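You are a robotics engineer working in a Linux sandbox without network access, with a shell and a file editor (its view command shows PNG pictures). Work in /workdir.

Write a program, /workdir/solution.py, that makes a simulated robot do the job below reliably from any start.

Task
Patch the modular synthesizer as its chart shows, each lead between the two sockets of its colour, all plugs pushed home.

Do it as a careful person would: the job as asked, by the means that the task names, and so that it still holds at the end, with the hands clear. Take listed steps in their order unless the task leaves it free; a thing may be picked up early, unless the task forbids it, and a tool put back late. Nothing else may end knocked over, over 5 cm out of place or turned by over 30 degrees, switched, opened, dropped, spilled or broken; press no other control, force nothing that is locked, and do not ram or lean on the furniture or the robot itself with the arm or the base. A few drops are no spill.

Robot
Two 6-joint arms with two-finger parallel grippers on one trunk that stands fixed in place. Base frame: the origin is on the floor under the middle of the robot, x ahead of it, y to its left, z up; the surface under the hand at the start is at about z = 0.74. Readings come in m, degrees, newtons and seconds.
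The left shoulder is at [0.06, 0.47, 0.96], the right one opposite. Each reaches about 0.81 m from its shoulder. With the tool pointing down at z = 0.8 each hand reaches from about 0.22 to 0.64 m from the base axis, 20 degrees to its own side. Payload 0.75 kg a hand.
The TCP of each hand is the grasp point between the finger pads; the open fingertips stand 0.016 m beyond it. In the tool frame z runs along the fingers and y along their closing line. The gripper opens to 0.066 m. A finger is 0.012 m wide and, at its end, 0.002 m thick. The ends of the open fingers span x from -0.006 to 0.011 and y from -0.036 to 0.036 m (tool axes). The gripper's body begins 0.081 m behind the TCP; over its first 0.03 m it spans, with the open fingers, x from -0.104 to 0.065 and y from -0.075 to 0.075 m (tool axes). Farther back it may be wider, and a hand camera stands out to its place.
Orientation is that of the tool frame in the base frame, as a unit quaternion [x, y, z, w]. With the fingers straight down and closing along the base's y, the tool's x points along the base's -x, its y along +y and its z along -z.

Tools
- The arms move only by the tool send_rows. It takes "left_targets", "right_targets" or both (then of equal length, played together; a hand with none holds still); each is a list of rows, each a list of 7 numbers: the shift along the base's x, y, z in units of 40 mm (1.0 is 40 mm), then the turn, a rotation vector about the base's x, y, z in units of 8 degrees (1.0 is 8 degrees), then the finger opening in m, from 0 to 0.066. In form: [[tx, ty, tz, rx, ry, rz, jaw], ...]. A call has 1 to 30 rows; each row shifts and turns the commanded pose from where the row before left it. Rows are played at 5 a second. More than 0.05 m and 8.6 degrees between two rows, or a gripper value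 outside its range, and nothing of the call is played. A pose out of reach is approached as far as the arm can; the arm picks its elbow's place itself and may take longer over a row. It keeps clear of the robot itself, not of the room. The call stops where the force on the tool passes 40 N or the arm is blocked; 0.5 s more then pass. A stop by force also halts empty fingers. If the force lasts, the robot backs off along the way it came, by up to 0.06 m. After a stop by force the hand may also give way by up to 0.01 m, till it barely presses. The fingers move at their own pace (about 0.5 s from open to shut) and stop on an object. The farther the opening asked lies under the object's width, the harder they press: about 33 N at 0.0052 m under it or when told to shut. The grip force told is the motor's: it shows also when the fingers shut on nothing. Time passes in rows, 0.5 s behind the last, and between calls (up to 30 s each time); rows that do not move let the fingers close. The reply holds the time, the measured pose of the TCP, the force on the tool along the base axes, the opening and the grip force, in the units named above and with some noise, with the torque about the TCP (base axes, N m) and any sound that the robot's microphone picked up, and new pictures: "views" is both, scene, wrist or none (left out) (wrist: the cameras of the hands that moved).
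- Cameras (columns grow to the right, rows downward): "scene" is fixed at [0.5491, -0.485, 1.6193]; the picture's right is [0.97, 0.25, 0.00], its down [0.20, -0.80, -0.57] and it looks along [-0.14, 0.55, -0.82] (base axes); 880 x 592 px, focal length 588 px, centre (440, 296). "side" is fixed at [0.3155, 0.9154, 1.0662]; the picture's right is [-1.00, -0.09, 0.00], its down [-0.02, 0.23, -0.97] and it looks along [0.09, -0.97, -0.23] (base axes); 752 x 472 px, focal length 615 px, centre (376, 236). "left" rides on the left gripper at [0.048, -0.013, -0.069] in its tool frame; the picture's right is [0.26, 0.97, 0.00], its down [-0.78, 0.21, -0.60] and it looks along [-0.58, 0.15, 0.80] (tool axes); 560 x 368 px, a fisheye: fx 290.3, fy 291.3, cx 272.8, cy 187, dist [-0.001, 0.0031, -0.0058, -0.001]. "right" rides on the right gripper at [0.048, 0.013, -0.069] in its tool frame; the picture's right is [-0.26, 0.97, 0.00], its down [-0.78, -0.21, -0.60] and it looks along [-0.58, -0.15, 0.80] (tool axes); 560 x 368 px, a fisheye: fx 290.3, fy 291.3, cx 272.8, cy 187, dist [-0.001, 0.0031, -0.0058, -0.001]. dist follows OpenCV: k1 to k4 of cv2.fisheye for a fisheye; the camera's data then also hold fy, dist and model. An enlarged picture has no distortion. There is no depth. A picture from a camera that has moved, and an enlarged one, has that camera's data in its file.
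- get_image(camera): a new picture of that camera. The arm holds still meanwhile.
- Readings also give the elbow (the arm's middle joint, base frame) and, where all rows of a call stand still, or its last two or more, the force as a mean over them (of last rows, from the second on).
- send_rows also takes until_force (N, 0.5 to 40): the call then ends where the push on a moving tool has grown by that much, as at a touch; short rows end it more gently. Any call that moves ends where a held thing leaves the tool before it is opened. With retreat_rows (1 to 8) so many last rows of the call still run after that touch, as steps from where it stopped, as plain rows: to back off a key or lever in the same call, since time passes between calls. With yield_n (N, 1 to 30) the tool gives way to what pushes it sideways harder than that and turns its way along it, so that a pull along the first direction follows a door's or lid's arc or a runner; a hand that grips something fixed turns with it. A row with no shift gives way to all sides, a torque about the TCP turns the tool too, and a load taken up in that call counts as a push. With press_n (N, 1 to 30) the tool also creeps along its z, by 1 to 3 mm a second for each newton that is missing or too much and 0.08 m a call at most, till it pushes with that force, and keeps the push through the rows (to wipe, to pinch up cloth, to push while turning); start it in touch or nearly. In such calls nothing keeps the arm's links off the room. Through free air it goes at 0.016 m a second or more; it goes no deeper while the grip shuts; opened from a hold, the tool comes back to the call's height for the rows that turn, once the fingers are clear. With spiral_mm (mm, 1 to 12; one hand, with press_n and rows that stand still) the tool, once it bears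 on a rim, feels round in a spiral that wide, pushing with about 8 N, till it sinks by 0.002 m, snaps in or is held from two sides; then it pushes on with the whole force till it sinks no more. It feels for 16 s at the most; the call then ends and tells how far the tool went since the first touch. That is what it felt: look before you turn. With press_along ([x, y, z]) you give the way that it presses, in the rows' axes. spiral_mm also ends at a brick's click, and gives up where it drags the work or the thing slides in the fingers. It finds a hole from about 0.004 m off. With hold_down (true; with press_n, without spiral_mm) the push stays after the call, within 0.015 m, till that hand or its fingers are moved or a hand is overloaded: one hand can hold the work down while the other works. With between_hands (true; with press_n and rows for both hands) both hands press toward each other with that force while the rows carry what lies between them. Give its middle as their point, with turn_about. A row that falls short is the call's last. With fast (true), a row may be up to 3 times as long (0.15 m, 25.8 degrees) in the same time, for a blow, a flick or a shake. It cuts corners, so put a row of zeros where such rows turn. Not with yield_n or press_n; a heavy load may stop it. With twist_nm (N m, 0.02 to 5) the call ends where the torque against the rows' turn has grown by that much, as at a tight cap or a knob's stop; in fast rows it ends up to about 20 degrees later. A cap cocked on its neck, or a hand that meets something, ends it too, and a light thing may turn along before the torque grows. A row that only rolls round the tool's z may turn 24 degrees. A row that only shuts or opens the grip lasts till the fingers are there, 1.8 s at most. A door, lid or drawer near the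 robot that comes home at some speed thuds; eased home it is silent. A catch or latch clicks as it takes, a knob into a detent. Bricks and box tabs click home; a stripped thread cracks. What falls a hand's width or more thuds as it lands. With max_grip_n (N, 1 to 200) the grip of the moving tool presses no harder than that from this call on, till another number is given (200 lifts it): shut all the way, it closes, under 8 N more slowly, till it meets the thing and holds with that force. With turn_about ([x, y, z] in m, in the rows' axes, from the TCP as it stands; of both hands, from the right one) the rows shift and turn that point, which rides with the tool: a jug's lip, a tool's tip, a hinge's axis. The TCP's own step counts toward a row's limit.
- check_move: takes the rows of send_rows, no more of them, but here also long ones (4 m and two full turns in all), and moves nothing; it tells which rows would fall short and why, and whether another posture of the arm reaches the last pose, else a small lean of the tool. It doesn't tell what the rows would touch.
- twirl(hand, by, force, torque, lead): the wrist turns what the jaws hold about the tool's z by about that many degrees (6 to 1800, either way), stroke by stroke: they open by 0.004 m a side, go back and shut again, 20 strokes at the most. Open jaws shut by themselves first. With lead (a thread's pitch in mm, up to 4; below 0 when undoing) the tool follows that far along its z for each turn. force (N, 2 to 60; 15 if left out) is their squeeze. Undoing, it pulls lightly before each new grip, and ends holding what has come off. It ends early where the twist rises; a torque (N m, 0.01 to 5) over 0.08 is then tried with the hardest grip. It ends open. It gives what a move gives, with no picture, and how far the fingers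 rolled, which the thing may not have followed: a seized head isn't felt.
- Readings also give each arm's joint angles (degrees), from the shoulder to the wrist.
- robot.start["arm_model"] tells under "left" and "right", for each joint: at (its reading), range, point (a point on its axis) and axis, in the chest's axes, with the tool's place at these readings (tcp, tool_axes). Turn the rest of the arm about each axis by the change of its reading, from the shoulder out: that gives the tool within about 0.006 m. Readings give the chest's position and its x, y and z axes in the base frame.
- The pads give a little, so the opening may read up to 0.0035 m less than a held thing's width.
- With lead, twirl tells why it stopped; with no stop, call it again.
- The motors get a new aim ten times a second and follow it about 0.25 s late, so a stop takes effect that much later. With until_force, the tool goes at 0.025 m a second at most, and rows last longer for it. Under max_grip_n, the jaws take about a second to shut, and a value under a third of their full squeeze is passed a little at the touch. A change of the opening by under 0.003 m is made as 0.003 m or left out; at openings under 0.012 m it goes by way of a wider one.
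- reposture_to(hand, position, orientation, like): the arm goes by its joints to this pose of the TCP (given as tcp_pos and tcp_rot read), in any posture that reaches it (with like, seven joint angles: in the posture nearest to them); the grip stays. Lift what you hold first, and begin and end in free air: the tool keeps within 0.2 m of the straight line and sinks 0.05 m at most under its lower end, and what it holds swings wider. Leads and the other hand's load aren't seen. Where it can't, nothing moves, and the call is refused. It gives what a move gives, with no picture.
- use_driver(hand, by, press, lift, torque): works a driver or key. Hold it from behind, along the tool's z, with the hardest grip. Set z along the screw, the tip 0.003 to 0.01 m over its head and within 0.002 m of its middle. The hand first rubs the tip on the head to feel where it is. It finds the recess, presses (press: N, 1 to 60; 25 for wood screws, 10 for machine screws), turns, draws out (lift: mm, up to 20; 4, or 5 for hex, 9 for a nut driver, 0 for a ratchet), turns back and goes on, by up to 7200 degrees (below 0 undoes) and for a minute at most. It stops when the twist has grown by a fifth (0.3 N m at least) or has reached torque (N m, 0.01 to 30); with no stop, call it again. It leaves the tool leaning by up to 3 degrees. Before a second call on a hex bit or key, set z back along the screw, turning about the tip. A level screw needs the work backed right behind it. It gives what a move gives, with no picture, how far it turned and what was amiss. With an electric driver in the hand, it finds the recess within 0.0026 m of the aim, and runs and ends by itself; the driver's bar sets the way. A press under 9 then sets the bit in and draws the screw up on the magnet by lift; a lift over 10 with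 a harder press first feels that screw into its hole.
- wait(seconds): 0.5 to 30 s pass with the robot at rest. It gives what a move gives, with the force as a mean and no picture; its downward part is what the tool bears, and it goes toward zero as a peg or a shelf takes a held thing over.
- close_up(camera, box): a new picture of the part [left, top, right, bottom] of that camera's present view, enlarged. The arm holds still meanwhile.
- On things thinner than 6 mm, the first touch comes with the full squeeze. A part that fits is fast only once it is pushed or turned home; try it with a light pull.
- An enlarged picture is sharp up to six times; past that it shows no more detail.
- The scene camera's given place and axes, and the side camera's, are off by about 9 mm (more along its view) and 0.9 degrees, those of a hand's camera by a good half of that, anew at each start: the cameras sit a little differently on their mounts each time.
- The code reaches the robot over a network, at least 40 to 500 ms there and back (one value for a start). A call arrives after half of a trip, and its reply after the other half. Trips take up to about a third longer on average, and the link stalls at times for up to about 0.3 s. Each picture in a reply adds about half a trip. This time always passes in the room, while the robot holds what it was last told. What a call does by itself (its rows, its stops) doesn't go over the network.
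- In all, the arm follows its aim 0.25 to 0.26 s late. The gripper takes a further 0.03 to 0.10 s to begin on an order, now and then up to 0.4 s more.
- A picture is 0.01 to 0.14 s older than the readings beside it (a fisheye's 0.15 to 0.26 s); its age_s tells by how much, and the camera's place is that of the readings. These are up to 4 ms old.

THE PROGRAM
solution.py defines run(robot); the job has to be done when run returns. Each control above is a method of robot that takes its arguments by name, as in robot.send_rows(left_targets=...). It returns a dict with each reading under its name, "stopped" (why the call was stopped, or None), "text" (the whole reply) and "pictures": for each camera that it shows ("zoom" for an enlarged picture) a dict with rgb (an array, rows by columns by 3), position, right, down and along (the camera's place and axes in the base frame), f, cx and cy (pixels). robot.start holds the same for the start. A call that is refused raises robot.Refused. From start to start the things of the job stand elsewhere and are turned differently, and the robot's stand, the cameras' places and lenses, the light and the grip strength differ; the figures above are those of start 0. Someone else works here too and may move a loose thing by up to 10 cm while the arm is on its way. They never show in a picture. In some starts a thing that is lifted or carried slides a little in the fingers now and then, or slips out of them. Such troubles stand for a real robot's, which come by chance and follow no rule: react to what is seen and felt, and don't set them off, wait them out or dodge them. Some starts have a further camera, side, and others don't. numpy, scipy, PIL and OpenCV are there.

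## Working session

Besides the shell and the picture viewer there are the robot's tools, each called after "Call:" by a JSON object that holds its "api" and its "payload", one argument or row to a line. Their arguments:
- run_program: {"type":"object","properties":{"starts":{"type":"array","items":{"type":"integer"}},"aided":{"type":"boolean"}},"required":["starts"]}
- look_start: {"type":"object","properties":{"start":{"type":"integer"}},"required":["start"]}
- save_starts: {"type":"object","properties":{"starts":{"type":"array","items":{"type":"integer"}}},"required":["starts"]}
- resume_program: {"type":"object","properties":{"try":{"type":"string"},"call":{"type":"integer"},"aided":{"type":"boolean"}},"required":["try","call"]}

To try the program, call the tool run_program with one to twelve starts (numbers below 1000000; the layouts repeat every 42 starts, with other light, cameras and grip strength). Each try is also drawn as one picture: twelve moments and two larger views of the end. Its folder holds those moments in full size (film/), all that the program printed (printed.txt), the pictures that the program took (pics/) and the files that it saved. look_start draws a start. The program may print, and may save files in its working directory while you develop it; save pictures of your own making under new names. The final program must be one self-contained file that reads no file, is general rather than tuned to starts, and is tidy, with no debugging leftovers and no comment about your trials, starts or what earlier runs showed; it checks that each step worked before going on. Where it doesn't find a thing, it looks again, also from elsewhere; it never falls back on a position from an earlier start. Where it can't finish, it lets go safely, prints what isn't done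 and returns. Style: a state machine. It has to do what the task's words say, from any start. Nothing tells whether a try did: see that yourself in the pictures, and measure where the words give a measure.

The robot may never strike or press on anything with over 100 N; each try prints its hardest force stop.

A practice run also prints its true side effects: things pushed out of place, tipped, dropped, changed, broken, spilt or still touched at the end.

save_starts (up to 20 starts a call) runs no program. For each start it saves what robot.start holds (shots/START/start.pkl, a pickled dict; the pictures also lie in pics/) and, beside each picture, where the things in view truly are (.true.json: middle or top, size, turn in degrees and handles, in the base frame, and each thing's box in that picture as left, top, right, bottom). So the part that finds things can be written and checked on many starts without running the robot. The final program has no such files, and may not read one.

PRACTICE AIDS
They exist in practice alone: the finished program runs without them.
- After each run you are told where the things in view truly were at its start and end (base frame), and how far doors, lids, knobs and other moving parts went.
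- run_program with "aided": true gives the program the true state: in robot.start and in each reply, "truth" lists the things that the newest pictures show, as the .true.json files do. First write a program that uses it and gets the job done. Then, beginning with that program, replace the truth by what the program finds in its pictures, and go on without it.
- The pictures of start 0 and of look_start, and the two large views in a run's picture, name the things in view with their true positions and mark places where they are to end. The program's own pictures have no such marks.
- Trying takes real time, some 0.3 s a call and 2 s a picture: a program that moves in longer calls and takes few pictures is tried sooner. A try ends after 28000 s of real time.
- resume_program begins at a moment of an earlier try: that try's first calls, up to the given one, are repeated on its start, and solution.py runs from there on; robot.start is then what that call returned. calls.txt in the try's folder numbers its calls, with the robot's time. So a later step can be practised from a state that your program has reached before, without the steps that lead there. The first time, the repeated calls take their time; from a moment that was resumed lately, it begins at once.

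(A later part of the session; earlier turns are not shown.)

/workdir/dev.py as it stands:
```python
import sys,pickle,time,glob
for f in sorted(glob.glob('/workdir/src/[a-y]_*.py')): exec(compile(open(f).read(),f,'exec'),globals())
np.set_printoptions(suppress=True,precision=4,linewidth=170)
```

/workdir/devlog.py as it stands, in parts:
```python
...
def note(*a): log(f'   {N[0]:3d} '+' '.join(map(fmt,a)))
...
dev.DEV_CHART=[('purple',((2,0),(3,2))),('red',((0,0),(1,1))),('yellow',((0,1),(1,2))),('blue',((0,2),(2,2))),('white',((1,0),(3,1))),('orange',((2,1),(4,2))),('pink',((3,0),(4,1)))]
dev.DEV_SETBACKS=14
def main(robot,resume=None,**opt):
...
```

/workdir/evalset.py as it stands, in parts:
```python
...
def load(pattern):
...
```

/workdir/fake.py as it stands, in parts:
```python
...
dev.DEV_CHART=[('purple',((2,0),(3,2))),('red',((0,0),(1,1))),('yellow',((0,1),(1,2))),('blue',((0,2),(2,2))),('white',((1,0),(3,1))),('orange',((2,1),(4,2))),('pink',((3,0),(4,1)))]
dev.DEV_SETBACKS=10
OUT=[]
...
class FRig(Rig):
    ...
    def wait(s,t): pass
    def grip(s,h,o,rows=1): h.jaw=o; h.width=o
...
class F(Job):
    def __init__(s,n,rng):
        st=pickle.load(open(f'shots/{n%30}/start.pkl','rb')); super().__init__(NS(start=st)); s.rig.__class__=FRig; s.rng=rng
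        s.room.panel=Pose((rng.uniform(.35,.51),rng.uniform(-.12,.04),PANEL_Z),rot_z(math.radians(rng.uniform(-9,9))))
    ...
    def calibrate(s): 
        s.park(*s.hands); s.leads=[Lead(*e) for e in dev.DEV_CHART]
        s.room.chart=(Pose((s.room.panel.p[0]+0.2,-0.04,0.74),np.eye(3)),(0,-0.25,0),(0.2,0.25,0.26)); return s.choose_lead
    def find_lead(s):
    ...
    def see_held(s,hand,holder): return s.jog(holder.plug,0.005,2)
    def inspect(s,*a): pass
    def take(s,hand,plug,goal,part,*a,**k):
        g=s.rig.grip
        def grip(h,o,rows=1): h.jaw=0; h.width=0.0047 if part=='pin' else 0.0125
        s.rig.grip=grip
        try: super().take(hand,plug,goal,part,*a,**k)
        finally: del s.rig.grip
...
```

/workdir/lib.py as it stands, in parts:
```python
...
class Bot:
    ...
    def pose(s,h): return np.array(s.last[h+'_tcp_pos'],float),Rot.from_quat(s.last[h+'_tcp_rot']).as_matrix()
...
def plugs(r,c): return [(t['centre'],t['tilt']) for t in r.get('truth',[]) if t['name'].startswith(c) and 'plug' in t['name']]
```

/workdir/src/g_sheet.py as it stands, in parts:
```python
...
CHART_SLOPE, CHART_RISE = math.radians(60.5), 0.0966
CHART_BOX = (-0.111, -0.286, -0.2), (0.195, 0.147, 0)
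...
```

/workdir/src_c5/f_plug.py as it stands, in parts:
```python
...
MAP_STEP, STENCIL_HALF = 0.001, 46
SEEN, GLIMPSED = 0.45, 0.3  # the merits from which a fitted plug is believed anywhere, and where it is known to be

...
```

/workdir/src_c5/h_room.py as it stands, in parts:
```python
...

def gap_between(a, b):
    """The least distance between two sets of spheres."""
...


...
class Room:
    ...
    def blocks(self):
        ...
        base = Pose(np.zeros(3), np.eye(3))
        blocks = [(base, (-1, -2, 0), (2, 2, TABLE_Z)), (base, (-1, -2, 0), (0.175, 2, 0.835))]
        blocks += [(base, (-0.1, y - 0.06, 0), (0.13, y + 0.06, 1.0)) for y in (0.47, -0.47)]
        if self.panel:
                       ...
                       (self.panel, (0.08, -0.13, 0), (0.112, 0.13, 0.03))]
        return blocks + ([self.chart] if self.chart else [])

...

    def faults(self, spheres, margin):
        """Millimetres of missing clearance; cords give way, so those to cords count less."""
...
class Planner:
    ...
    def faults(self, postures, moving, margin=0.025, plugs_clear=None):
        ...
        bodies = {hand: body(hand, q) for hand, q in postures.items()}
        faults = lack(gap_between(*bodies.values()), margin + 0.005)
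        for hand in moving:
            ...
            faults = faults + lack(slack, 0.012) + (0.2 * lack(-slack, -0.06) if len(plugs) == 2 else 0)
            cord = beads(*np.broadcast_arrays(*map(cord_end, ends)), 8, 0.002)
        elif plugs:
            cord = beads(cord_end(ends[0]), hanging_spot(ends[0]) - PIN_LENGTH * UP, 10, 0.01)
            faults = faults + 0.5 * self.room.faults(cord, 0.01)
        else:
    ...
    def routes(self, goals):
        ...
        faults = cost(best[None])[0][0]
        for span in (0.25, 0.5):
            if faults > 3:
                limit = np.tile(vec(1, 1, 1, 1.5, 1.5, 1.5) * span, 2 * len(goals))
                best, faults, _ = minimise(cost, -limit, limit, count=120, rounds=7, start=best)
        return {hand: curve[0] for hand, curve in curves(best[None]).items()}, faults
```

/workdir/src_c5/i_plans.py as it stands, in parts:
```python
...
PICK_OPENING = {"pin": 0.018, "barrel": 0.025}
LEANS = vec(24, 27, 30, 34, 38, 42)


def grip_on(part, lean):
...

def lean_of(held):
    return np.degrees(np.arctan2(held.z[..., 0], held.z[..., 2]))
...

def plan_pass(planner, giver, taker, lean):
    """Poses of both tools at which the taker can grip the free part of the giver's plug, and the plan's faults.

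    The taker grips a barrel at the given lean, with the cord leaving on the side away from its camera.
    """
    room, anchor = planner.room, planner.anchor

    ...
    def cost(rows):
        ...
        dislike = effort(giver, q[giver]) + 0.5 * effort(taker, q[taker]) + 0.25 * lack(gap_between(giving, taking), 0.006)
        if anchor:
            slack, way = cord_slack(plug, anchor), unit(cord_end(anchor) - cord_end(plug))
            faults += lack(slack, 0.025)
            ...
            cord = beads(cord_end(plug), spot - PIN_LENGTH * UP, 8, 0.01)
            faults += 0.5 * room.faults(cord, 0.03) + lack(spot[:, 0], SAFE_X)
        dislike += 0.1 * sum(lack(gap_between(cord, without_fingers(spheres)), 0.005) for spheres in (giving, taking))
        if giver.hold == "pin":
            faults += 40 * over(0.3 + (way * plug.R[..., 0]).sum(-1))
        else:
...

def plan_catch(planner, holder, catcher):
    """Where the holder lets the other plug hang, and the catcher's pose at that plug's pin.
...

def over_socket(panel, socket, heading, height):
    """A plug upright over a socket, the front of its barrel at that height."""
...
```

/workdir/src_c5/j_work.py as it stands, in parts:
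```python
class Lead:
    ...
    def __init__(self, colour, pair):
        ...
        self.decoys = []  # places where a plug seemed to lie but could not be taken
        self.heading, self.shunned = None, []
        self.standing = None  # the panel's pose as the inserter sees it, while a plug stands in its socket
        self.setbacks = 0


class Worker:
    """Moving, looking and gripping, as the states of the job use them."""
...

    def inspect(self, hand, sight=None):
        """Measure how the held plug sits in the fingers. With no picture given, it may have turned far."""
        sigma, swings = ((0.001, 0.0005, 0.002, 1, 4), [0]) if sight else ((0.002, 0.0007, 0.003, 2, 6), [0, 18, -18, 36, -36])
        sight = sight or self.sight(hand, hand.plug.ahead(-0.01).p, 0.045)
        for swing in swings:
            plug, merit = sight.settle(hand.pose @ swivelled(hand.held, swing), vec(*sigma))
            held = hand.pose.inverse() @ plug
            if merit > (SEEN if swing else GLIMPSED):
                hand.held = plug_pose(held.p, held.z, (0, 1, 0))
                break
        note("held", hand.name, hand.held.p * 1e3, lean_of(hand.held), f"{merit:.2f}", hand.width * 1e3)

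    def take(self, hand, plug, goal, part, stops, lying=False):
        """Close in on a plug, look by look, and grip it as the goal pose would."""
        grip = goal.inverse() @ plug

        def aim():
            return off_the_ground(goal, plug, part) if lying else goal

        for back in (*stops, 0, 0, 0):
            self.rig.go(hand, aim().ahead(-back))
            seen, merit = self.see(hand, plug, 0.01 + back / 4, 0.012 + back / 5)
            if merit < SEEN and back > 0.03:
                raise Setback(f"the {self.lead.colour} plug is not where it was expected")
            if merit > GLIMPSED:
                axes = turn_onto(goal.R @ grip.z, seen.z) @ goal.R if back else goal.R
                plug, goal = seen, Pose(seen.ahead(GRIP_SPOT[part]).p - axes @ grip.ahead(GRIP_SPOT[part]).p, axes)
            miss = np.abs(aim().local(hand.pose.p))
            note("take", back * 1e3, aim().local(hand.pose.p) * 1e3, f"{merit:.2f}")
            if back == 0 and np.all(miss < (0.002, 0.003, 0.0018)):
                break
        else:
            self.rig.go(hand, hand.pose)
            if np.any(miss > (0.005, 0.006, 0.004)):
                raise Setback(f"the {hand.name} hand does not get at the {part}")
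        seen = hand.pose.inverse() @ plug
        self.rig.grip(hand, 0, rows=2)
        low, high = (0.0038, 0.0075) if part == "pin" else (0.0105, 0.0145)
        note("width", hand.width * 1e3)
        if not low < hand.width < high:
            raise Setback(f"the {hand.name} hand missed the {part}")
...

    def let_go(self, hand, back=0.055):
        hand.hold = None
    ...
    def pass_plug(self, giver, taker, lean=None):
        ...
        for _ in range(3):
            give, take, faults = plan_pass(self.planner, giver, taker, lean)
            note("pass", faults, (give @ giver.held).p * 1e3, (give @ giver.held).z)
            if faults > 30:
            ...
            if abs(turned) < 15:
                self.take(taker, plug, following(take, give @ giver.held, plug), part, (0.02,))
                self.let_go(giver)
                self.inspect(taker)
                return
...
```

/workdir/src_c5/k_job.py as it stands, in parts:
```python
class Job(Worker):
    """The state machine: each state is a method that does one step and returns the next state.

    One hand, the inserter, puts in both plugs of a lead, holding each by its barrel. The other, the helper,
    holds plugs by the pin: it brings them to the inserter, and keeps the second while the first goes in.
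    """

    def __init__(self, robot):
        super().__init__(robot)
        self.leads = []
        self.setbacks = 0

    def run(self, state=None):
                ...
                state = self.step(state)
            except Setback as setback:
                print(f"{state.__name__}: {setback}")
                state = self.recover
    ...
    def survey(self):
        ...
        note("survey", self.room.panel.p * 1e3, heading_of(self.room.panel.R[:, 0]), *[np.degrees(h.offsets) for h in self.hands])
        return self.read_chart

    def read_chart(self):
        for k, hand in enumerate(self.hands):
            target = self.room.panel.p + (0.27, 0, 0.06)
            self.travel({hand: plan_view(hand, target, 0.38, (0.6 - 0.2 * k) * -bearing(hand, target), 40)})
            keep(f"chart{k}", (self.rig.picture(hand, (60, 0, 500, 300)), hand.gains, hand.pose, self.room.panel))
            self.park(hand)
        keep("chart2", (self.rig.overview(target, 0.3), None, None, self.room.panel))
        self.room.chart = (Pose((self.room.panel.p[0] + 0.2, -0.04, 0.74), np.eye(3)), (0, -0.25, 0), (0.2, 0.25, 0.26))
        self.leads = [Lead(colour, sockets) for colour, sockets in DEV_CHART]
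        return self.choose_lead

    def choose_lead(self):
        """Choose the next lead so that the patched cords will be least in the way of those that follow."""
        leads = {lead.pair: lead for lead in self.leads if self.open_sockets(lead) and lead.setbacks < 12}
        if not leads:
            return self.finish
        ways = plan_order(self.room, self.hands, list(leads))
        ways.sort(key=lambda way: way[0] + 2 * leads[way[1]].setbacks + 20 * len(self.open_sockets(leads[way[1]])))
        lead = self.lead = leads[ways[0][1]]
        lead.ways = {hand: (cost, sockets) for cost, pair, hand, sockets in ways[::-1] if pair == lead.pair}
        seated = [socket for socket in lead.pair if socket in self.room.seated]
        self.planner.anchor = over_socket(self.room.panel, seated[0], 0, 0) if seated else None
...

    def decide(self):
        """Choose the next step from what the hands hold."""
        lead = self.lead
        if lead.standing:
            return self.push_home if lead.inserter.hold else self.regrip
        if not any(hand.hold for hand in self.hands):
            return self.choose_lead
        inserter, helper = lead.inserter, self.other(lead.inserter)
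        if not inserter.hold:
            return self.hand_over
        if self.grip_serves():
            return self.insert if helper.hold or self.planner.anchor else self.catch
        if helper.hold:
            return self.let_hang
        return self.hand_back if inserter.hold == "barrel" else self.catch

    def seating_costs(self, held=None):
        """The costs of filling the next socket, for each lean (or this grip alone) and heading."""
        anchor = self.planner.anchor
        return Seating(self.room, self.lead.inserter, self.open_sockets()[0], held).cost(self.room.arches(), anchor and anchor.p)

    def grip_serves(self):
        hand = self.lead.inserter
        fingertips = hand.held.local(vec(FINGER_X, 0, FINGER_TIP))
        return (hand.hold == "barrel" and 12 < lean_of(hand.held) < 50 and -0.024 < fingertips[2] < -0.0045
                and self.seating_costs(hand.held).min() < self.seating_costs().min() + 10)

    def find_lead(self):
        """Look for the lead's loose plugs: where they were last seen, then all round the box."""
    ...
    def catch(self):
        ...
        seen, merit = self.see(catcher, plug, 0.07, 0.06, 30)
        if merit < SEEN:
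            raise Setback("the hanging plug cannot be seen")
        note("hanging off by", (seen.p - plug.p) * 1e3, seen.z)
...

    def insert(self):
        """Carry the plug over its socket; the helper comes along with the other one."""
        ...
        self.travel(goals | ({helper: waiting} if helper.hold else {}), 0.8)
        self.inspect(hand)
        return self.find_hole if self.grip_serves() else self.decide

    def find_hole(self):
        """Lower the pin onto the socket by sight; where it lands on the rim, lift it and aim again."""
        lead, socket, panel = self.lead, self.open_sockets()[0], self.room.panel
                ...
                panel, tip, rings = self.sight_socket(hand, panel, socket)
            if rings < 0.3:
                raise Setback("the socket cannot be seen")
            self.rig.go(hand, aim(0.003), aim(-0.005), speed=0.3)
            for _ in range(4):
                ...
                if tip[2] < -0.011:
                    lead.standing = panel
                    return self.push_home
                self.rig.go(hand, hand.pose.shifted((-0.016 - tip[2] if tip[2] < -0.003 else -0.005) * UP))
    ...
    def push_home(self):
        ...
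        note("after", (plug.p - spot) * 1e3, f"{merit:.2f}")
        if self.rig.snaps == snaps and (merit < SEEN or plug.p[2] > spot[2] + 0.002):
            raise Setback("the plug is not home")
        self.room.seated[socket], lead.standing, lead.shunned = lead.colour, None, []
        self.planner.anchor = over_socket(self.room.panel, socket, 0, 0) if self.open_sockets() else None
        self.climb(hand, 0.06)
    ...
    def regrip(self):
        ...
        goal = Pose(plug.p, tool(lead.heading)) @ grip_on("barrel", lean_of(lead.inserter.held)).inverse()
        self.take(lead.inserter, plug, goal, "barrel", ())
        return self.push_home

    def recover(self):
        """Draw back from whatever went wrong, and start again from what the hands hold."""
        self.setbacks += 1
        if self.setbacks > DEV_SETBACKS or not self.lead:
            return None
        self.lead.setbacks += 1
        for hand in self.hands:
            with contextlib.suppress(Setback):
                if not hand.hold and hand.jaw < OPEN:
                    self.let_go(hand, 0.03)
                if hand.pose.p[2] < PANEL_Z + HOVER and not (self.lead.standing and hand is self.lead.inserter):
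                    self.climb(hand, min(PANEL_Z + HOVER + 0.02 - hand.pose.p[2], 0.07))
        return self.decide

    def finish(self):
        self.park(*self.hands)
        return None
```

View /workdir/v/m.png

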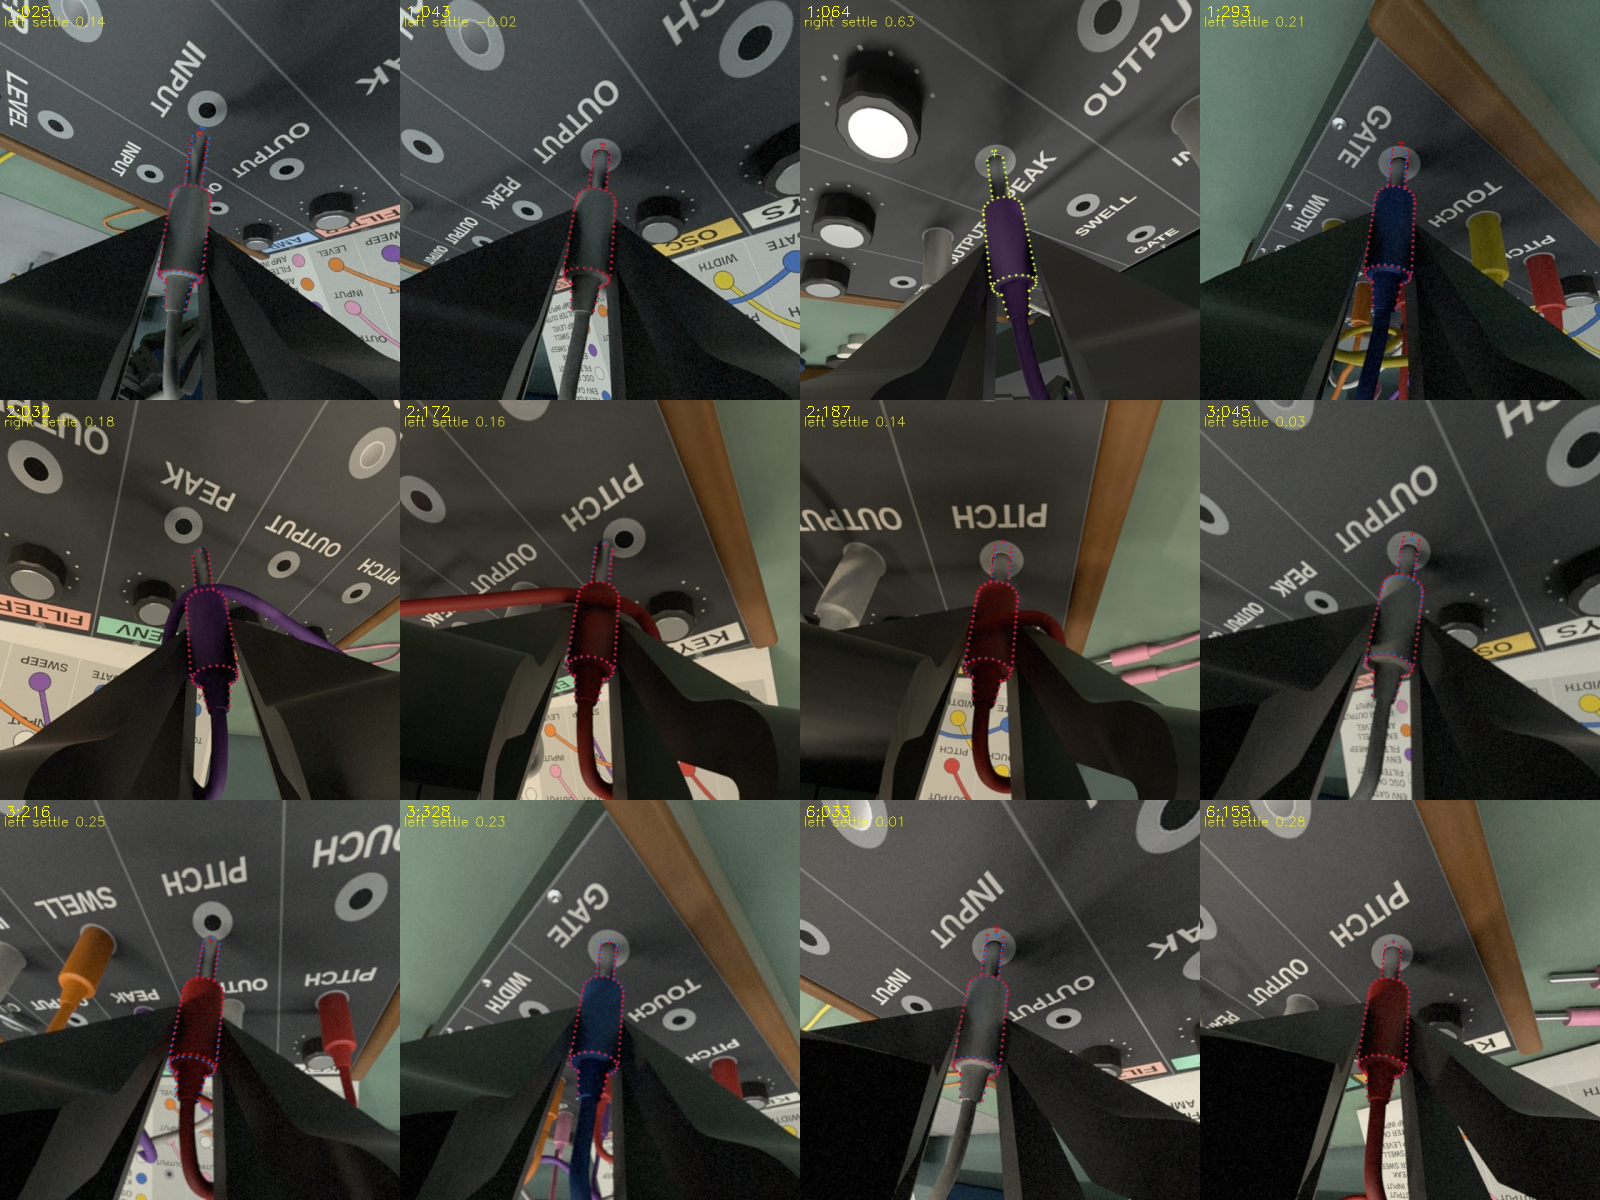

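```bash
cd /workdir && cat > t41.py <<'EOF'
import dev,re
from dbg import *
cases=[]
for s in (1,2,3,4,6):
    st=None; k=0
    for l in open(f'runs/026_start{s}/notes.txt'):
        if re.match(r'\d+ ',l): st=l.split()[1]; k+=1
        elif ' held ' in l and st=='find_hole': cases.append((s,k,int(l.split()[0])))
recs=[(s,k,pickle.load(open(f'runs/026_start{s}/ov/{n:03d}.pkl','rb'))) for s,k,n in cases]
def mk(blur,floor,fac):
    def init(self,camera):
        self.camera = camera
        image = cv2.GaussianBlur(np.sqrt(camera.rgb.astype(np.float32) + 6), (0, 0), blur)
        slope = (cv2.Sobel(image, -1, 1, 0) + 1j * cv2.Sobel(image, -1, 0, 1)) / 8
        square = (slope ** 2).mean(2)
        self.squares = cv2.GaussianBlur(np.dstack([square.real, square.imag]).astype(np.float32), (0, 0), 0.7)
        self.grain = max(floor, fac * float(np.median(np.sqrt(length(self.squares))))); G.append(self.grain)
    Edges.__init__=init
for blur,floor,fac in((0.9,0.02,1.5),(1.5,0.01,1.5),(2.0,0.006,1.5),(1.5,0.008,1.0)):
    G=[]; mk(blur,floor,fac); M=[];H={};W=[]
    for s,k,r in recs:
        S=Sight(r['cam'],r['hand'],r['colour'],r['other'],r['floor']); _,a,kw,_=r['calls'][0]
        p,m=S.settle(*a); M.append(m); h=r['hand'].pose.inverse()@p; H.setdefault((s,k),[]).append(np.r_[h.ahead(0.03).p*1e3,lean_of(h)])
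        if len(M)%3==0:
            hp=r['hand'].pose; W.append(m-max(S.settle(hp@swivelled(hp.inverse()@a[0],d),a[1])[1] for d in(22,-22)))
    sc=np.array([np.std(v[:3],0) for v in H.values() if len(v)>2])
    print(blur,floor,fac,'grain',np.percentile(G,[10,50,90]).round(3),'merit',np.percentile(M,[2,10,25,50,90]).round(2),'scatter',np.median(sc,0).round(2),np.percentile(sc,90,0).round(2),'contrast',np.percentile(W,[2,10,50]).round(2),flush=True)
EOF
python3 t41.py
```

```text
0.9 0.02 1.5 grain [0.046 0.071 0.113] merit [0.   0.07 0.18 0.36 0.58] scatter [0.18 0.06 0.13 0.28] [0.73 0.13 0.42 1.02] contrast [0.07 0.11 0.2 ]
1.5 0.01 1.5 grain [0.037 0.052 0.073] merit [0.01 0.06 0.17 0.35 0.55] scatter [0.2  0.06 0.17 0.28] [0.87 0.17 0.49 1.38] contrast [0.05 0.1  0.19]
2.0 0.006 1.5 grain [0.035 0.047 0.058] merit [-0.02  0.05  0.13  0.33  0.5 ] scatter [0.21 0.07 0.16 0.26] [0.89 0.18 0.54 1.37] contrast [0.04 0.08 0.17]
1.5 0.008 1.0 grain [0.024 0.035 0.049] merit [0.04 0.1  0.2  0.4  0.59] scatter [0.19 0.06 0.18 0.27] [0.89 0.17 0.58 1.39] contrast [0.07 0.12 0.21]
```

```bash
cd /workdir && python3 - <<'EOF'
def sub(f,a,b):
    s=open(f).read(); assert s.count(a)==1,(f,a,s.count(a)); open(f,'w').write(s.replace(a,b))
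def between(f,a,b,new):
    s=open(f).read(); i=s.index(a); j=s.index(b,i) if b else len(s); open(f,'w').write(s[:i]+new+s[j:])
f='src/f_plug.py'
sub(f,'SEEN, GLIMPSED = 0.45, 0.3  # the merits from which a fitted plug is believed anywhere, and where it is known to be',
 'SEEN, GLIMPSED, FAINT = 0.45, 0.3, 0.08  # merits from which a fitted plug is believed: anywhere, near a guess, in a socket')
f='src/h_room.py'
sub(f,'''def gap_between(a, b):''','''def wrapping(plug, far_end):
    """Millimetres by which the cord's far end lies where the cord would double back round a plug held by its barrel."""
    x, y, z = np.moveaxis(((far_end - plug.p)[..., None, :] @ plug.R)[..., 0, :], -1, 0)
    return 1000 * over(np.minimum(z + 0.04, x + 0.04 - 0.6 * np.abs(y)))


def drooping(plug):
    """Faults of a plug from which its lead hangs: if it points down, the cord falls past it and may wind round it."""
    return 30 * over(-0.2 - plug.z[..., 2])


def gap_between(a, b):''')
sub(f,'''(base, (-1, -2, 0), (0.175, 2, 0.835))]
''','''(base, (-1, -2, 0), (0.18, 2, 0.835)),
                  (base, (-1, -0.15, 0), (0.09, 0.15, 2))]
''')
sub(f,"([self.chart] if self.chart else [])","([(self.chart, *CHART_BOX)] if self.chart else [])")
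sub(f,'''    def faults(self, spheres, margin):''','''    def hides(self, point, eye):
        """Whether a hard thing lies between the eye and a point."""
        return self.gap(beads(eye, point + 0.01 * unit(eye - point), 60, 0.0)) < -0.004

    def faults(self, spheres, margin):''')
sub(f,"faults = lack(gap_between(*bodies.values()), margin + 0.005)","faults = 2 * lack(gap_between(*bodies.values()), margin + 0.005)")
sub(f,'''            cord = beads(*np.broadcast_arrays(*map(cord_end, ends)), 8, 0.002)
''','''            faults = faults + sum(0.3 * wrapping(plug, cord_end(end)) for (hand, plug), end in zip(plugs.items(), ends[::-1])
                                  if hand.hold == "barrel")
            cord = beads(*np.broadcast_arrays(*map(cord_end, ends)), 8, 0.002)
''')
sub(f,"faults = faults + 0.5 * self.room.faults(cord, 0.01)","faults = faults + 0.5 * self.room.faults(cord, 0.01) + drooping(ends[0])")
sub(f,'''        for span in (0.25, 0.5):
            if faults > 3:
                limit = np.tile(vec(1, 1, 1, 1.5, 1.5, 1.5) * span, 2 * len(goals))
                best, faults, _ = minimise(cost, -limit, limit, count=120, rounds=7, start=best)''',
'''        for span, count, enough in ((0.25, 120, 3), (0.5, 120, 4), (0.8, 240, 12)):
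            if faults > enough:
                limit = np.tile(vec(1, 1, 1, 1.5, 1.5, 1.5) * span, 2 * len(goals))
                best, faults, _ = minimise(cost, -limit, limit, count=count, rounds=7, start=best)''')

f='src/i_plans.py'
sub(f,'''LEANS = vec(24, 27, 30, 34, 38, 42)
''','''LEANS = vec(24, 27, 30, 34, 38, 42)
CANT, CATCH_OPENING = 16, 0.045
''')
sub(f,'''def lean_of(held):''','''def catching(hand, plug, heading, lean, back=0.0):
    """A tool's pose at a hanging plug's barrel, or so far back from it; it is canted to let the cord pass beside its body."""
    forward, spot = tool(heading, 90)[..., 2], GRIP_SPOT["barrel"]
    tilt = np.degrees(np.arctan2((plug.z * forward).sum(-1), -plug.z[..., 2]))
    axes = tool(heading, tilt) @ rot_x(math.radians(CANT * SIDE[hand.name]))
    return Pose(plug.ahead(spot).p + back * (0.6 * UP - forward), axes).ahead(-spot) @ grip_on("barrel", lean).inverse()


def near_any(points, spots, reach):
    """How many of the spots lie near each point, counting less with distance."""
    return sum(ramp(length(points - spot), reach, 0) for spot in spots)


def lean_of(held):''')
sub(f,'def plan_pass(planner, giver, taker, lean):','def plan_pass(planner, giver, taker, lean, tried):')
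sub(f,'''    The taker grips a barrel at the given lean, with the cord leaving on the side away from its camera.
''','''    The taker grips a barrel at the given lean, with the cord leaving on the side away from its camera.
    Its wrist keeps away from the places that were tried in vain.
''')
sub(f,'''        if anchor:
            slack, way''','''        dislike += 4 * near_any(take.ahead(-Arm.HAND).p, tried, 0.15)
        if anchor:
            slack, way''')
sub(f,"faults += 0.5 * room.faults(cord, 0.03) + lack(spot[:, 0], SAFE_X)","faults += 0.5 * room.faults(cord, 0.03) + lack(spot[:, 0], SAFE_X) + drooping(plug)")
sub(f,'''faults += 40 * over(0.3 + (way * plug.R[..., 0]).sum(-1))''','''faults += 40 * over(0.3 + (way * plug.R[..., 0]).sum(-1)) + 0.3 * wrapping(plug, cord_end(anchor))''')
between(f,'def plan_catch(','def over_socket(','''def plan_catch(planner, holder, catcher, lean, onward, tried):
    """The holder's pose, the plug that hangs from it, the heading of the tool that catches this, and the plan's faults.

    The catcher's posture is to be near the one that it goes on to, its wrist away from the places tried in vain.
    """
    room = planner.room

    def goals(rows):
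        plug = Pose(rows[..., :3], tool_axes(rows[..., 3], rows[..., 4], rows[..., 5]))
        return plug @ holder.held.inverse(), Pose(hanging_spot(plug), tool(rows[..., 6])), rows[..., 6]

    def cost(rows):
        hold, hanging, heading = goals(rows)
        q = holder.arm.posture(hold)
        holding, cord = body(holder, q), beads(cord_end(hold @ holder.held), hanging.ahead(PIN_LENGTH).p, 10, 0.005)
        faults = holder.arm.strain(q, 12) + room.faults(holding, 0.03) + room.faults(cord, 0.035)
        faults += lack(hanging.p[:, 0], SAFE_X - 0.01) + lack(gap_between(cord, without_fingers(holding)), 0.01)
        for back in (0.1, -0.02, 0):
            catch = catching(catcher, hanging, heading, lean, back)
            q_catch = catcher.arm.posture(catch)
            spheres = body(catcher, q_catch, CATCH_OPENING)
            faults += catcher.arm.strain(q_catch) + room.faults(spheres, 0.03) + lack(gap_between(holding, spheres), 0.04)
        dislike = effort(holder, q) + length(q_catch - onward) + 3 * (hanging.p[:, 2] - PANEL_Z)
        return faults, dislike + 4 * near_any(catch.ahead(-Arm.HAND).p, tried, 0.15)

    ahead = bearing(catcher, room.panel.p)
    best, faults, _ = minimise(cost, (0.22, -0.35, 1.05, -200, 80, -200, ahead - 120), (0.58, 0.35, 1.35, 200, 140, 200, ahead + 120),
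                               count=1000, rounds=8)
    return *goals(best), faults


''')

f='src/j_work.py'
sub(f,'''        self.heading, self.shunned = None, []
''','''        self.heading, self.shunned = None, []  # the inserting tool's heading, and those tried at this socket
        self.tried = []  # places at which the plug did not get from one hand to the other
''')
sub(f,'''        self.setbacks = 0


class Worker''','''        self.setbacks, self.streak = 0, 0  # in all, and since it was last picked up or a plug went home


class Worker''')
between(f,'    def inspect(','    def let_go(','''    def inspect(self, hand, sight=None):
        """Measure how the held plug sits in the fingers. With no picture given, it may have turned far."""
        sigma, swings = ((0.001, 0.0005, 0.002, 1, 4), [0]) if sight else ((0.002, 0.0007, 0.003, 2, 6), [0, 18, -18, 36, -36])
        sight, found = sight or self.sight(hand, hand.plug.ahead(-0.01).p, 0.045), []
        for swing in swings:
            plug, merit = sight.settle(hand.pose @ swivelled(hand.held, swing), vec(*sigma))
            if merit > GLIMPSED or not swing:
                found.append((merit - 0.08 * (swing != 0), hand.pose.inverse() @ plug))
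            if merit > SEEN:
                break
        merit, held = max(found, key=lambda entry: entry[0])
        hand.held = hand.held.toward(plug_pose(held.p, held.z, (0, 1, 0)), ramp(merit, 0, 0.2))
        note("held", hand.name, hand.held.p * 1e3, lean_of(hand.held), f"{merit:.2f}", hand.width * 1e3)

    def watch(self, hand, plug):
        """Wait till a hanging plug has stopped swinging, and tell where it hangs."""
        seen = []
        for _ in range(14):
            found, merit = self.see(hand, plug, 0.025, 0.025)
            if merit < GLIMPSED:
                raise Setback("the hanging plug is out of sight")
            seen = seen[-2:] + [found]
            places = np.array([found.ahead(GRIP_SPOT["barrel"]).p for found in seen])
            plug = plug_pose(places.mean(0), sum(found.z for found in seen)).ahead(-GRIP_SPOT["barrel"])
            note("watch", (places[-1] - places.mean(0)) @ hand.eye.R * 1e3, f"{merit:.2f}")
            if len(seen) == 3 and length(places - places.mean(0)).max() < 0.002:
                break
            self.rig.wait(CHANCE.uniform(3, 5))
        return plug

    def take(self, hand, plug, part, aim, stops=()):
        """Close in on a plug, look by look, and grip that part of it; aim(plug) is the tool's pose for the grip."""
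        seen, spot = plug, GRIP_SPOT[part]
        for back in (*stops, 0, 0, 0):
            self.rig.go(hand, aim(plug).ahead(-back))
            found, merit = self.see(hand, seen, 0.01 + back / 4, 0.012 + back / 5)
            if merit < SEEN and back > 0.03:
                raise Setback(f"the {self.lead.colour} plug is not where it was expected")
            if merit > GLIMPSED:
                seen = found
                plug = seen if back else plug.shifted(seen.ahead(spot).p - plug.ahead(spot).p)
            miss = np.abs(aim(plug).local(hand.pose.p))
            note("take", back * 1e3, aim(plug).local(hand.pose.p) * 1e3, f"{merit:.2f}")
            if back == 0 and np.all(miss < (0.002, 0.003, 0.0018)):
                break
        else:
            self.rig.go(hand, hand.pose)
            if np.any(miss > (0.005, 0.006, 0.004)):
                raise Setback(f"the {hand.name} hand does not get at the {part}")
        held = hand.pose.inverse() @ seen.ahead(spot)
        self.rig.grip(hand, 0, rows=2)
        low, high = (0.0038, 0.0075) if part == "pin" else (0.0105, 0.0145)
        note("width", hand.width * 1e3)
        if not low < hand.width < high:
            raise Setback(f"the {hand.name} hand missed the {part}")
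        hand.hold, hand.held = part, plug_pose(held.p * (1, 0, 1), held.z * (1, 0, 1), (0, 1, 0)).ahead(-spot)

''')
sub(f,'''plan_pass(self.planner, giver, taker, lean)
''','''plan_pass(self.planner, giver, taker, lean, self.lead.tried)
            self.lead.tried.append(take.ahead(-Arm.HAND).p)
''')
sub(f,'''                self.take(taker, plug, following(take, give @ giver.held, plug), part, (0.02,))
                self.let_go(giver)
''','''                self.take(taker, plug, part, functools.partial(following, take, give @ giver.held), (0.02,))
                self.lead.tried = []
                self.let_go(giver)
''')

f='src/k_job.py'
sub(f,'''class Job(Worker):''','''LEAD_PATIENCE, JOB_PATIENCE = 16, 45  # setbacks after which a lead, or the whole job, is given up


class Job(Worker):''')
sub(f,'''    One hand, the inserter, puts in both plugs of a lead, holding each by its barrel. The other, the helper,
    holds plugs by the pin: it brings them to the inserter, and keeps the second while the first goes in.
''','''    One hand, the helper, holds a lead up by the pin of one plug. The other, the inserter, catches the hanging
    plug by its barrel and pushes it home, then takes the second plug from the helper and pushes that home.
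''')
sub(f,'''        self.leads = []
        self.setbacks = 0
''','''        self.refusal = robot.Refused
        self.surveyed = False
        self.leads = []
        self.proud = []  # sockets whose plugs would not go home
        self.setbacks = 0
''')
sub(f,"except Setback as setback:\n                print","except (Setback, self.refusal) as setback:\n                print")
sub(f,'''        return self.read_chart

''','''        self.surveyed = True
        return self.decide

''')
between(f,'    def read_chart(','    def choose_lead(','''    def read_chart(self):
        """Read which sockets each colour joins; a reading counts if it finds every colour on just two."""
        target = self.room.panel.p + (0.28, 0.04, 0.04)
        for (distance, part, tilt), hand in itertools.product(((0.38, 0.5, 40), (0.34, 0.2, 45), (0.42, 0.8, 50)), self.hands):
            pose = plan_view(hand, target, distance, -part * bearing(hand, target), tilt)
            if not pose:
                continue
            self.travel({hand: pose})
            camera = self.rig.picture(hand, (60, 0, 500, 300))
            self.park(hand)
            chart, merit = find_chart(camera, hand.gains, self.room.panel)
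            marked = read_dots(camera, chart)
            note("chart", f"{merit:.2f}", chart.p * 1e3, marked)
            if merit > 0.3:
                self.room.chart, target = chart, chart.p
                if "unclear" not in marked and all(len(pair) == 2 for pair in marked.values()):
                    self.leads = [Lead(colour, pair) for colour, pair in marked.items()]
                    return self.decide
        raise Setback("the chart cannot be read")

''')
sub(f,"lead.setbacks < 12}","lead.setbacks < LEAD_PATIENCE}")
between(f,'    def decide(','    def grip_serves(','''    def decide(self):
        """Choose the next step from what is known and what the hands hold."""
        lead, anchor, holding = self.lead, self.planner.anchor, any(hand.hold for hand in self.hands)
        if self.setbacks >= JOB_PATIENCE:
            return self.lay_down if holding else self.finish
        if lead and lead.standing:
            return self.push_home if lead.inserter.hold else self.regrip
        if not holding:
            return self.survey if not self.surveyed else self.choose_lead if self.leads else self.read_chart
        if lead.setbacks >= LEAD_PATIENCE or not self.surveyed or (lead.streak >= 4 and not anchor):
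            return self.lay_down
        helper = self.other(lead.inserter)
        if lead.inserter.hold and (helper.hold or anchor) and self.grip_serves():
            return self.insert
        return self.hand_back if not helper.hold else self.hand_over if anchor else self.catch

    def best_seating(self, held=None):
        """The least cost of filling the next socket with this grip or any, and the lean and the posture that go with it."""
        anchor = self.planner.anchor
        seating = Seating(self.room, self.lead.inserter, self.open_sockets()[0], held)
        costs = seating.cost(self.room.arches(), anchor and anchor.p)
        best = np.unravel_index(costs.argmin(), costs.shape)
        return costs[best], lean_of(held) if held else LEANS[best[0]], seating.postures[0][best]

''')
sub(f,"self.seating_costs(hand.held).min() < self.seating_costs().min() + 10)","self.best_seating(hand.held)[0] < self.best_seating()[0] + 10)")
between(f,'    def find_lead(','    def insert(','''    def loose_plugs(self, sight):
        """The plugs that lie on the table or the panel and have not proved decoys, with their merits."""
        found = [entry for floor in (TABLE_Z, PANEL_Z)[:1 + (self.lead.setbacks > 0)] for entry in sight.lying(floor + BARREL_RADIUS)]
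        return [(plug, merit) for plug, merit in found if not self.room.hides(plug.p, sight.eye)
                and self.room.gap(beads(plug.p, plug.ahead(-PLUG_BACK).p, 3, 0.0)) < 0.025]

    def find_lead(self):
        """Look for the lead's loose plugs: where they were last seen, then all round the box and on it."""
        lead, spots = self.lead, [(x, side * 0.25) for x in (-0.11, 0.02, 0.15) for side in (1, -1)]
        spots += [(-0.16, 0), (0, 0), (0.18, 0)] + [(x, side * 0.4) for x in (-0.08, 0.08) for side in (1, -1)]
        places = [self.room.panel.world(vec(x, y, TABLE_Z - PANEL_Z)) for x, y in spots]
        places = [(place, True) for place in ([] if lead.last_seen is None else [lead.last_seen]) + places]
        while places:
            place, roughly = places.pop(0)
            hand = min(self.hands, key=lambda hand: norm(place - hand.arm.shoulder))
            pose = plan_view(hand, place, 0.29, *CHANCE.uniform(-12, 12, 1) * min(lead.setbacks, 3))
            if not pose:
                continue
            hand.jaw = OPEN
            self.park(self.other(hand))
            self.travel({hand: pose})
            camera = self.rig.picture(hand, (40, 0, 520, 300))
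            for other in self.leads:
                if other.last_seen is None and other is not lead:
                    other.last_seen = next((plug.p for plug, _ in self.loose_plugs(Sight(camera, hand, other.colour))), None)
            sight = Sight(camera, hand, lead.colour)
            found = [(plug, merit) for plug, merit in self.loose_plugs(sight) if near_any(plug.p, lead.decoys, 0.03) < 1.5][:2]
            note("lying", *[np.r_[plug.p * 1e3, heading_of(plug.z), merit * 100] for plug, merit in found])
            if found and roughly and norm(found[0][0].p - place) > 0.1:
                places.insert(0, (found[0][0].p, False))
            elif found:
                return sight, found
        lead.decoys = []
        raise Setback(f"the {lead.colour} lead is nowhere to be seen")

    def pick(self):
        """Lift the lead by one plug: the helper takes a pin, or else the inserter a barrel."""
        lead, plans, (sight, found) = self.lead, [], self.find_lead()
        for (plug, merit), hand, part in itertools.product(found, self.hands, ("pin", "barrel")):
            goal, faults, dislike = plan_pick(self.room, sight, hand, plug, part)
            inserter = hand if part == "barrel" else self.other(hand)
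            dislike += 2 * faults + 5 * over(0.8 - merit) + 3 * (part == "barrel") + 4 * near_any(plug.p, lead.decoys, 0.03)
            if faults < 15:
                plans.append((dislike + lead.ways[inserter][0], inserter, hand, part, plug, goal, faults))
        if not plans:
            lead.decoys += [plug.p for plug, _ in found]
            raise Setback(f"the {lead.colour} lead lies out of reach")
        _, lead.inserter, hand, part, plug, goal, faults = min(plans, key=lambda plan: plan[0])
        lead.sockets, lead.last_seen = lead.ways[lead.inserter][1], plug.p
        lead.decoys.append(plug.p)
        note("pick", hand.name, part, faults, "inserter", lead.inserter.name, lead.sockets)
        self.park(self.other(hand))
        hand.jaw = PICK_OPENING[part]
        self.travel({hand: goal.ahead(-0.055)})
        self.take(hand, plug, part, lambda seen: off_the_ground(following(goal, plug, seen), seen, part), (0.055, 0.02))
        lead.streak, lead.decoys, lead.tried = 0, [], []
        self.rig.go(hand, within_reach(hand, hand.pose.shifted(0.05 * UP)))
        if not self.planner.anchor:
            self.rig.go(hand, within_reach(hand, hand.pose.shifted(vec(over(SAFE_X - hand.pose.p[0]), 0, 0.27))), speed=0.7)
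        self.inspect(hand)
        return self.decide

    def hand_back(self):
        """The inserter holds the plug at an angle that does not serve: the helper takes it by the pin."""
        self.pass_plug(self.lead.inserter, self.other(self.lead.inserter))
        return self.decide

    def hand_over(self):
        """The inserter takes the second plug from the helper, at the lean that its socket asks for."""
        self.pass_plug(self.other(self.lead.inserter), self.lead.inserter, self.best_seating()[1])
        return self.decide

    def hang_lead(self):
        """Bring the hands to where the inserter faces the hanging plug; if it holds that plug, it lets it hang."""
        lead, catcher, holder = self.lead, self.lead.inserter, self.other(self.lead.inserter)
        _, lean, onward = self.best_seating()
        hold, plug, heading, faults = plan_catch(self.planner, holder, catcher, lean, onward, lead.tried)
        note("catch", faults, hold.p * 1e3, plug.p * 1e3, heading, lean)
        aim = functools.partial(catching, catcher, heading=heading, lean=lean)
        lead.tried.append(aim(plug).ahead(-Arm.HAND).p)
        catcher.jaw = catcher.jaw if catcher.hold else CATCH_OPENING
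        self.travel({catcher: aim(plug, back=0.1), holder: hold}, 0.6)
        if catcher.hold:
            self.rig.go(catcher, aim(plug, back=0.025))
            catcher.hold = None
            self.rig.grip(catcher, CATCH_OPENING)
            self.rig.go(catcher, aim(plug, back=0.1))
        return plug, aim

    def catch(self):
        """The inserter takes the hanging plug by its barrel, at the lean that its socket asks for."""
        hand, (expected, aim) = self.lead.inserter, self.hang_lead()
        self.rig.wait(4)
        plug, merit = self.see(hand, expected, 0.06, 0.05, 30)
        note("hanging off by", (plug.p - expected.p) * 1e3, plug.z, f"{merit:.2f}")
        if merit < SEEN:
            raise Setback("the hanging plug cannot be seen")
        self.rig.go(hand, aim(plug, back=0.04))
        plug = self.watch(hand, plug)
        self.take(hand, plug, "barrel", aim)
        self.rig.go(hand, aim(plug, back=0.1))
        self.inspect(hand)
        if not self.grip_serves():
            raise Setback("the plug sits askew in the fingers")
        self.lead.tried = []
        return self.decide

    def lay_down(self):
        """Put the lead down, to begin afresh with it or to leave it."""
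        if all(hand.hold for hand in self.hands):
            with contextlib.suppress(Setback):
                self.hang_lead()
        hand, *others = sorted((hand for hand in self.hands if hand.hold), key=lambda hand: hand is self.lead.inserter)
        with contextlib.suppress(Setback):
            for other in others:
                self.let_go(other)
            self.park(self.other(hand))
            if not self.planner.anchor:
                spot = vec(0.4, self.room.panel.p[1] + 0.27 * SIDE[hand.name], TABLE_Z + 0.06)
                axes = tool(bearing(hand, spot), 10)
                self.travel({hand: Pose(spot + (-0.05, 0.08 * SIDE[hand.name], 0.28), axes)}, 0.6)
                self.rig.go(hand, Pose(spot, axes), speed=0.6)
            lower = hand.pose.shifted(-np.arange(0, 0.3, 0.005)[:, None] * UP)
            plug, q = lower @ hand.held, hand.arm.posture(lower)
            gaps = np.minimum(self.room.gap(body(hand, q)), self.room.gap(beads(plug.ahead(PIN_LENGTH).p, plug.ahead(-PLUG_BACK).p, 3, 0.007)))
            self.rig.go(hand, lower[np.argmax((gaps < 0.008) | (hand.arm.strain(q, 8) > 0))])
        self.lead.last_seen = hand.plug.p
        self.let_go(hand)
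        return self.decide

''')
sub(f,'''        self.inspect(hand)
        return self.find_hole if self.grip_serves() else self.decide
''','''        self.inspect(hand)
        if not self.grip_serves():
            raise Setback("the plug has shifted in the fingers")
        return self.find_hole
''')
sub(f,'''            if rings < 0.3:
                raise''','''            if rings < 0.3:
                self.surveyed = bool(self.room.seated) or lead.streak == 0
                raise''')
sub(f,'''        if self.rig.snaps == snaps and (merit < SEEN or plug.p[2] > spot[2] + 0.002):
            raise Setback("the plug is not home")
        self.room.seated[socket], lead.standing, lead.shunned = lead.colour, None, []
''','''        if self.rig.snaps == snaps and (merit < FAINT or plug.p[2] > spot[2] + 0.002):
            if lead.streak < 4:
                raise Setback("the plug is not home")
            self.proud.append(socket)
        self.room.seated[socket], lead.standing, lead.shunned, lead.streak = lead.colour, None, [], 0
''')
sub(f,'''                    lead.standing = panel
''','''                    lead.standing, lead.streak = panel, 0
''')
sub(f,'''        if merit < SEEN:
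            lead.standing = None''','''        if merit < FAINT or lead.streak > 7:
            lead.standing = None''')
sub(f,'''self.take(lead.inserter, plug, goal, "barrel", ())''','''self.take(lead.inserter, plug, "barrel", functools.partial(following, goal, plug))''')
between(f,'    def recover(',None,'''    def recover(self):
        """Draw back from whatever went wrong, and start again from what the hands hold."""
        self.setbacks += 1
        if self.setbacks > JOB_PATIENCE + 3:
            return self.finish
        if self.lead:
            self.lead.setbacks += 1
            self.lead.streak += 1
        for hand in self.hands:
            with contextlib.suppress(Setback, self.refusal):
                if not hand.hold and hand.jaw < OPEN:
                    self.let_go(hand, 0.03)
                if hand.pose.p[2] < PANEL_Z + HOVER and not (self.lead and self.lead.standing and hand is self.lead.inserter):
                    self.climb(hand, min(PANEL_Z + HOVER + 0.02 - hand.pose.p[2], 0.07))
        return self.decide

    def finish(self):
        """Take the hands away, and tell what is not done."""
        for hand in self.hands * 2:
            with contextlib.suppress(Setback, self.refusal):
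                if hand.hold:
                    self.let_go(hand)
                self.park(hand)
        undone = [] if self.leads else ["the chart is not read"]
        undone += [f"the {lead.colour} lead is not patched" for lead in self.leads if self.open_sockets(lead)]
        undone += [f"a {self.room.seated[socket]} plug is not home" for socket in self.proud]
        print("Not done: " + "; ".join(undone) if undone else "All leads are patched.")
''')

# dev helpers
sub('devlog.py',"dev.DEV_SETBACKS=14","dev.JOB_PATIENCE=14")
f='fake.py'
sub(f,"dev.DEV_SETBACKS=10","dev.JOB_PATIENCE=10")
sub(f,"NS(start=st)","NS(start=st,Refused=KeyError)")
sub(f,"s.room.chart=(Pose((s.room.panel.p[0]+0.2,-0.04,0.74),np.eye(3)),(0,-0.25,0),(0.2,0.25,0.26)); return s.choose_lead",
 "s.room.chart=Pose(s.room.panel.world(vec(s.rng.uniform(.275,.35),s.rng.uniform(-.02,.14),0.02)),rot_z(s.rng.uniform(-.19,.19))@rot_y(-CHART_SLOPE)); s.surveyed=True; return s.choose_lead")
sub(f,"    def take(s,hand,plug,goal,part,*a,**k):","    def take(s,hand,plug,part,*a,**k):")
sub(f,"super().take(hand,plug,goal,part,*a,**k)","super().take(hand,plug,part,*a,**k)")
sub(f,"    def inspect(s,*a): pass","    def inspect(s,*a): pass\n    def watch(s,hand,plug): return plug")
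EOF
(timeout 560 python3 fake.py 0 3 v > /tmp/f0.txt 2>&1 &  timeout 560 python3 fake.py 3 6 v > /tmp/f1.txt 2>&1; wait); cat /tmp/f0.txt /tmp/f1.txt
```

```text
0 [ 0.45 -0.08] 12 104s 
   white rbarrel>r 10@47 31@41 
   purple lpin>r !!catch:the right hand cannot reach its aim 20@116 32@53 
   pink lpin>r:12 !!pick:the left hand cannot reach its aim 
   orange rbarrel>r 21@-47 42@14 
   red lbarrel>l 00@-31 11@-35 
   yellow rpin>l 12@-67 01@-84 
   blue lbarrel>l 22@-10 02@-84 
   pink lpin>r:11 !!pick:the left hand cannot reach its aim 
   pink lpin>r:11 !!pick:the left hand cannot reach its aim 
   pink lpin>r:11 !!pick:the left hand cannot reach its aim 
   pink lpin>r:11 !!pick:the left hand cannot reach its aim 
   pink lpin>r:11 !!pick:the left hand cannot reach its aim 
   pink lpin>r:12 !!pick:the left hand cannot reach its aim 
   pink lpin>r:11 !!pick:the left hand cannot reach its aim 
   pink lpin>r:12 !!pick:the left hand cannot reach its aim
1 [0.43 0.03] 14 95s 
   white rpin>l 31@-55 10@-50 
   purple lpin>r 20@98 32@55 
   pink lpin>r 30@95 41@48 
   orange rpin>l 21@-48 42@-3 
   red lbarrel>l 00@-49 11@-33 
   yellow rpin>l 12@-60 01@-81 
   blue lbarrel>l 22@-14 02@-41
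2 [ 0.39 -0.07] 14 83s 
   white rpin>l 31@-56 10@-52 
   purple lpin>r 20@140 32@68 
   pink lpin>r 30@108 41@55 
   orange rbarrel>r 21@-40 42@54 
   red lpin>r 00@3 11@-4 
   yellow rpin>l 12@-56 01@-56 
   blue lpin>r 22@4 02@-12
3 [ 0.36 -0.08] 14 101s 
   white rpin>l 31@-67 10@-55 
   purple lpin>r 20@157 32@69 
   pink lpin>r 30@107 41@64 
   orange rbarrel>r 21@-36 42@63 
   red lpin>r 00@-7 11@-11 
   yellow rpin>l 12@-46 01@-68 
   blue lpin>r 22@9 02@-12
4 [ 0.5  -0.04] 14 102s 
   purple lpin>r 20@43:3 32@43 
   white rbarrel>r 10@18 31@115 travel:4 
   pink lpin>r 30@89 41@56 
   orange rbarrel>r 21@-13 42@48 
   red lbarrel>l 00@-52 11@-18 
   yellow rpin>l 12@-47 01@-66 
   blue lbarrel>l 22@-18 02@-65
5 [0.48 0.01] 14 93s 
   pink lpin>r 30@44 41@41 
   purple lbarrel>l 20@-43 32@-45 
   white rpin>l !!catch:the left hand cannot reach its aim 31@-47 10@-43 
   orange rpin>l 42@-33 21@-49 
   red lbarrel>l 00@-35 11@-26 
   yellow rpin>l 12@-56 01@-61 
   blue lbarrel>l 22@1 02@-69
```

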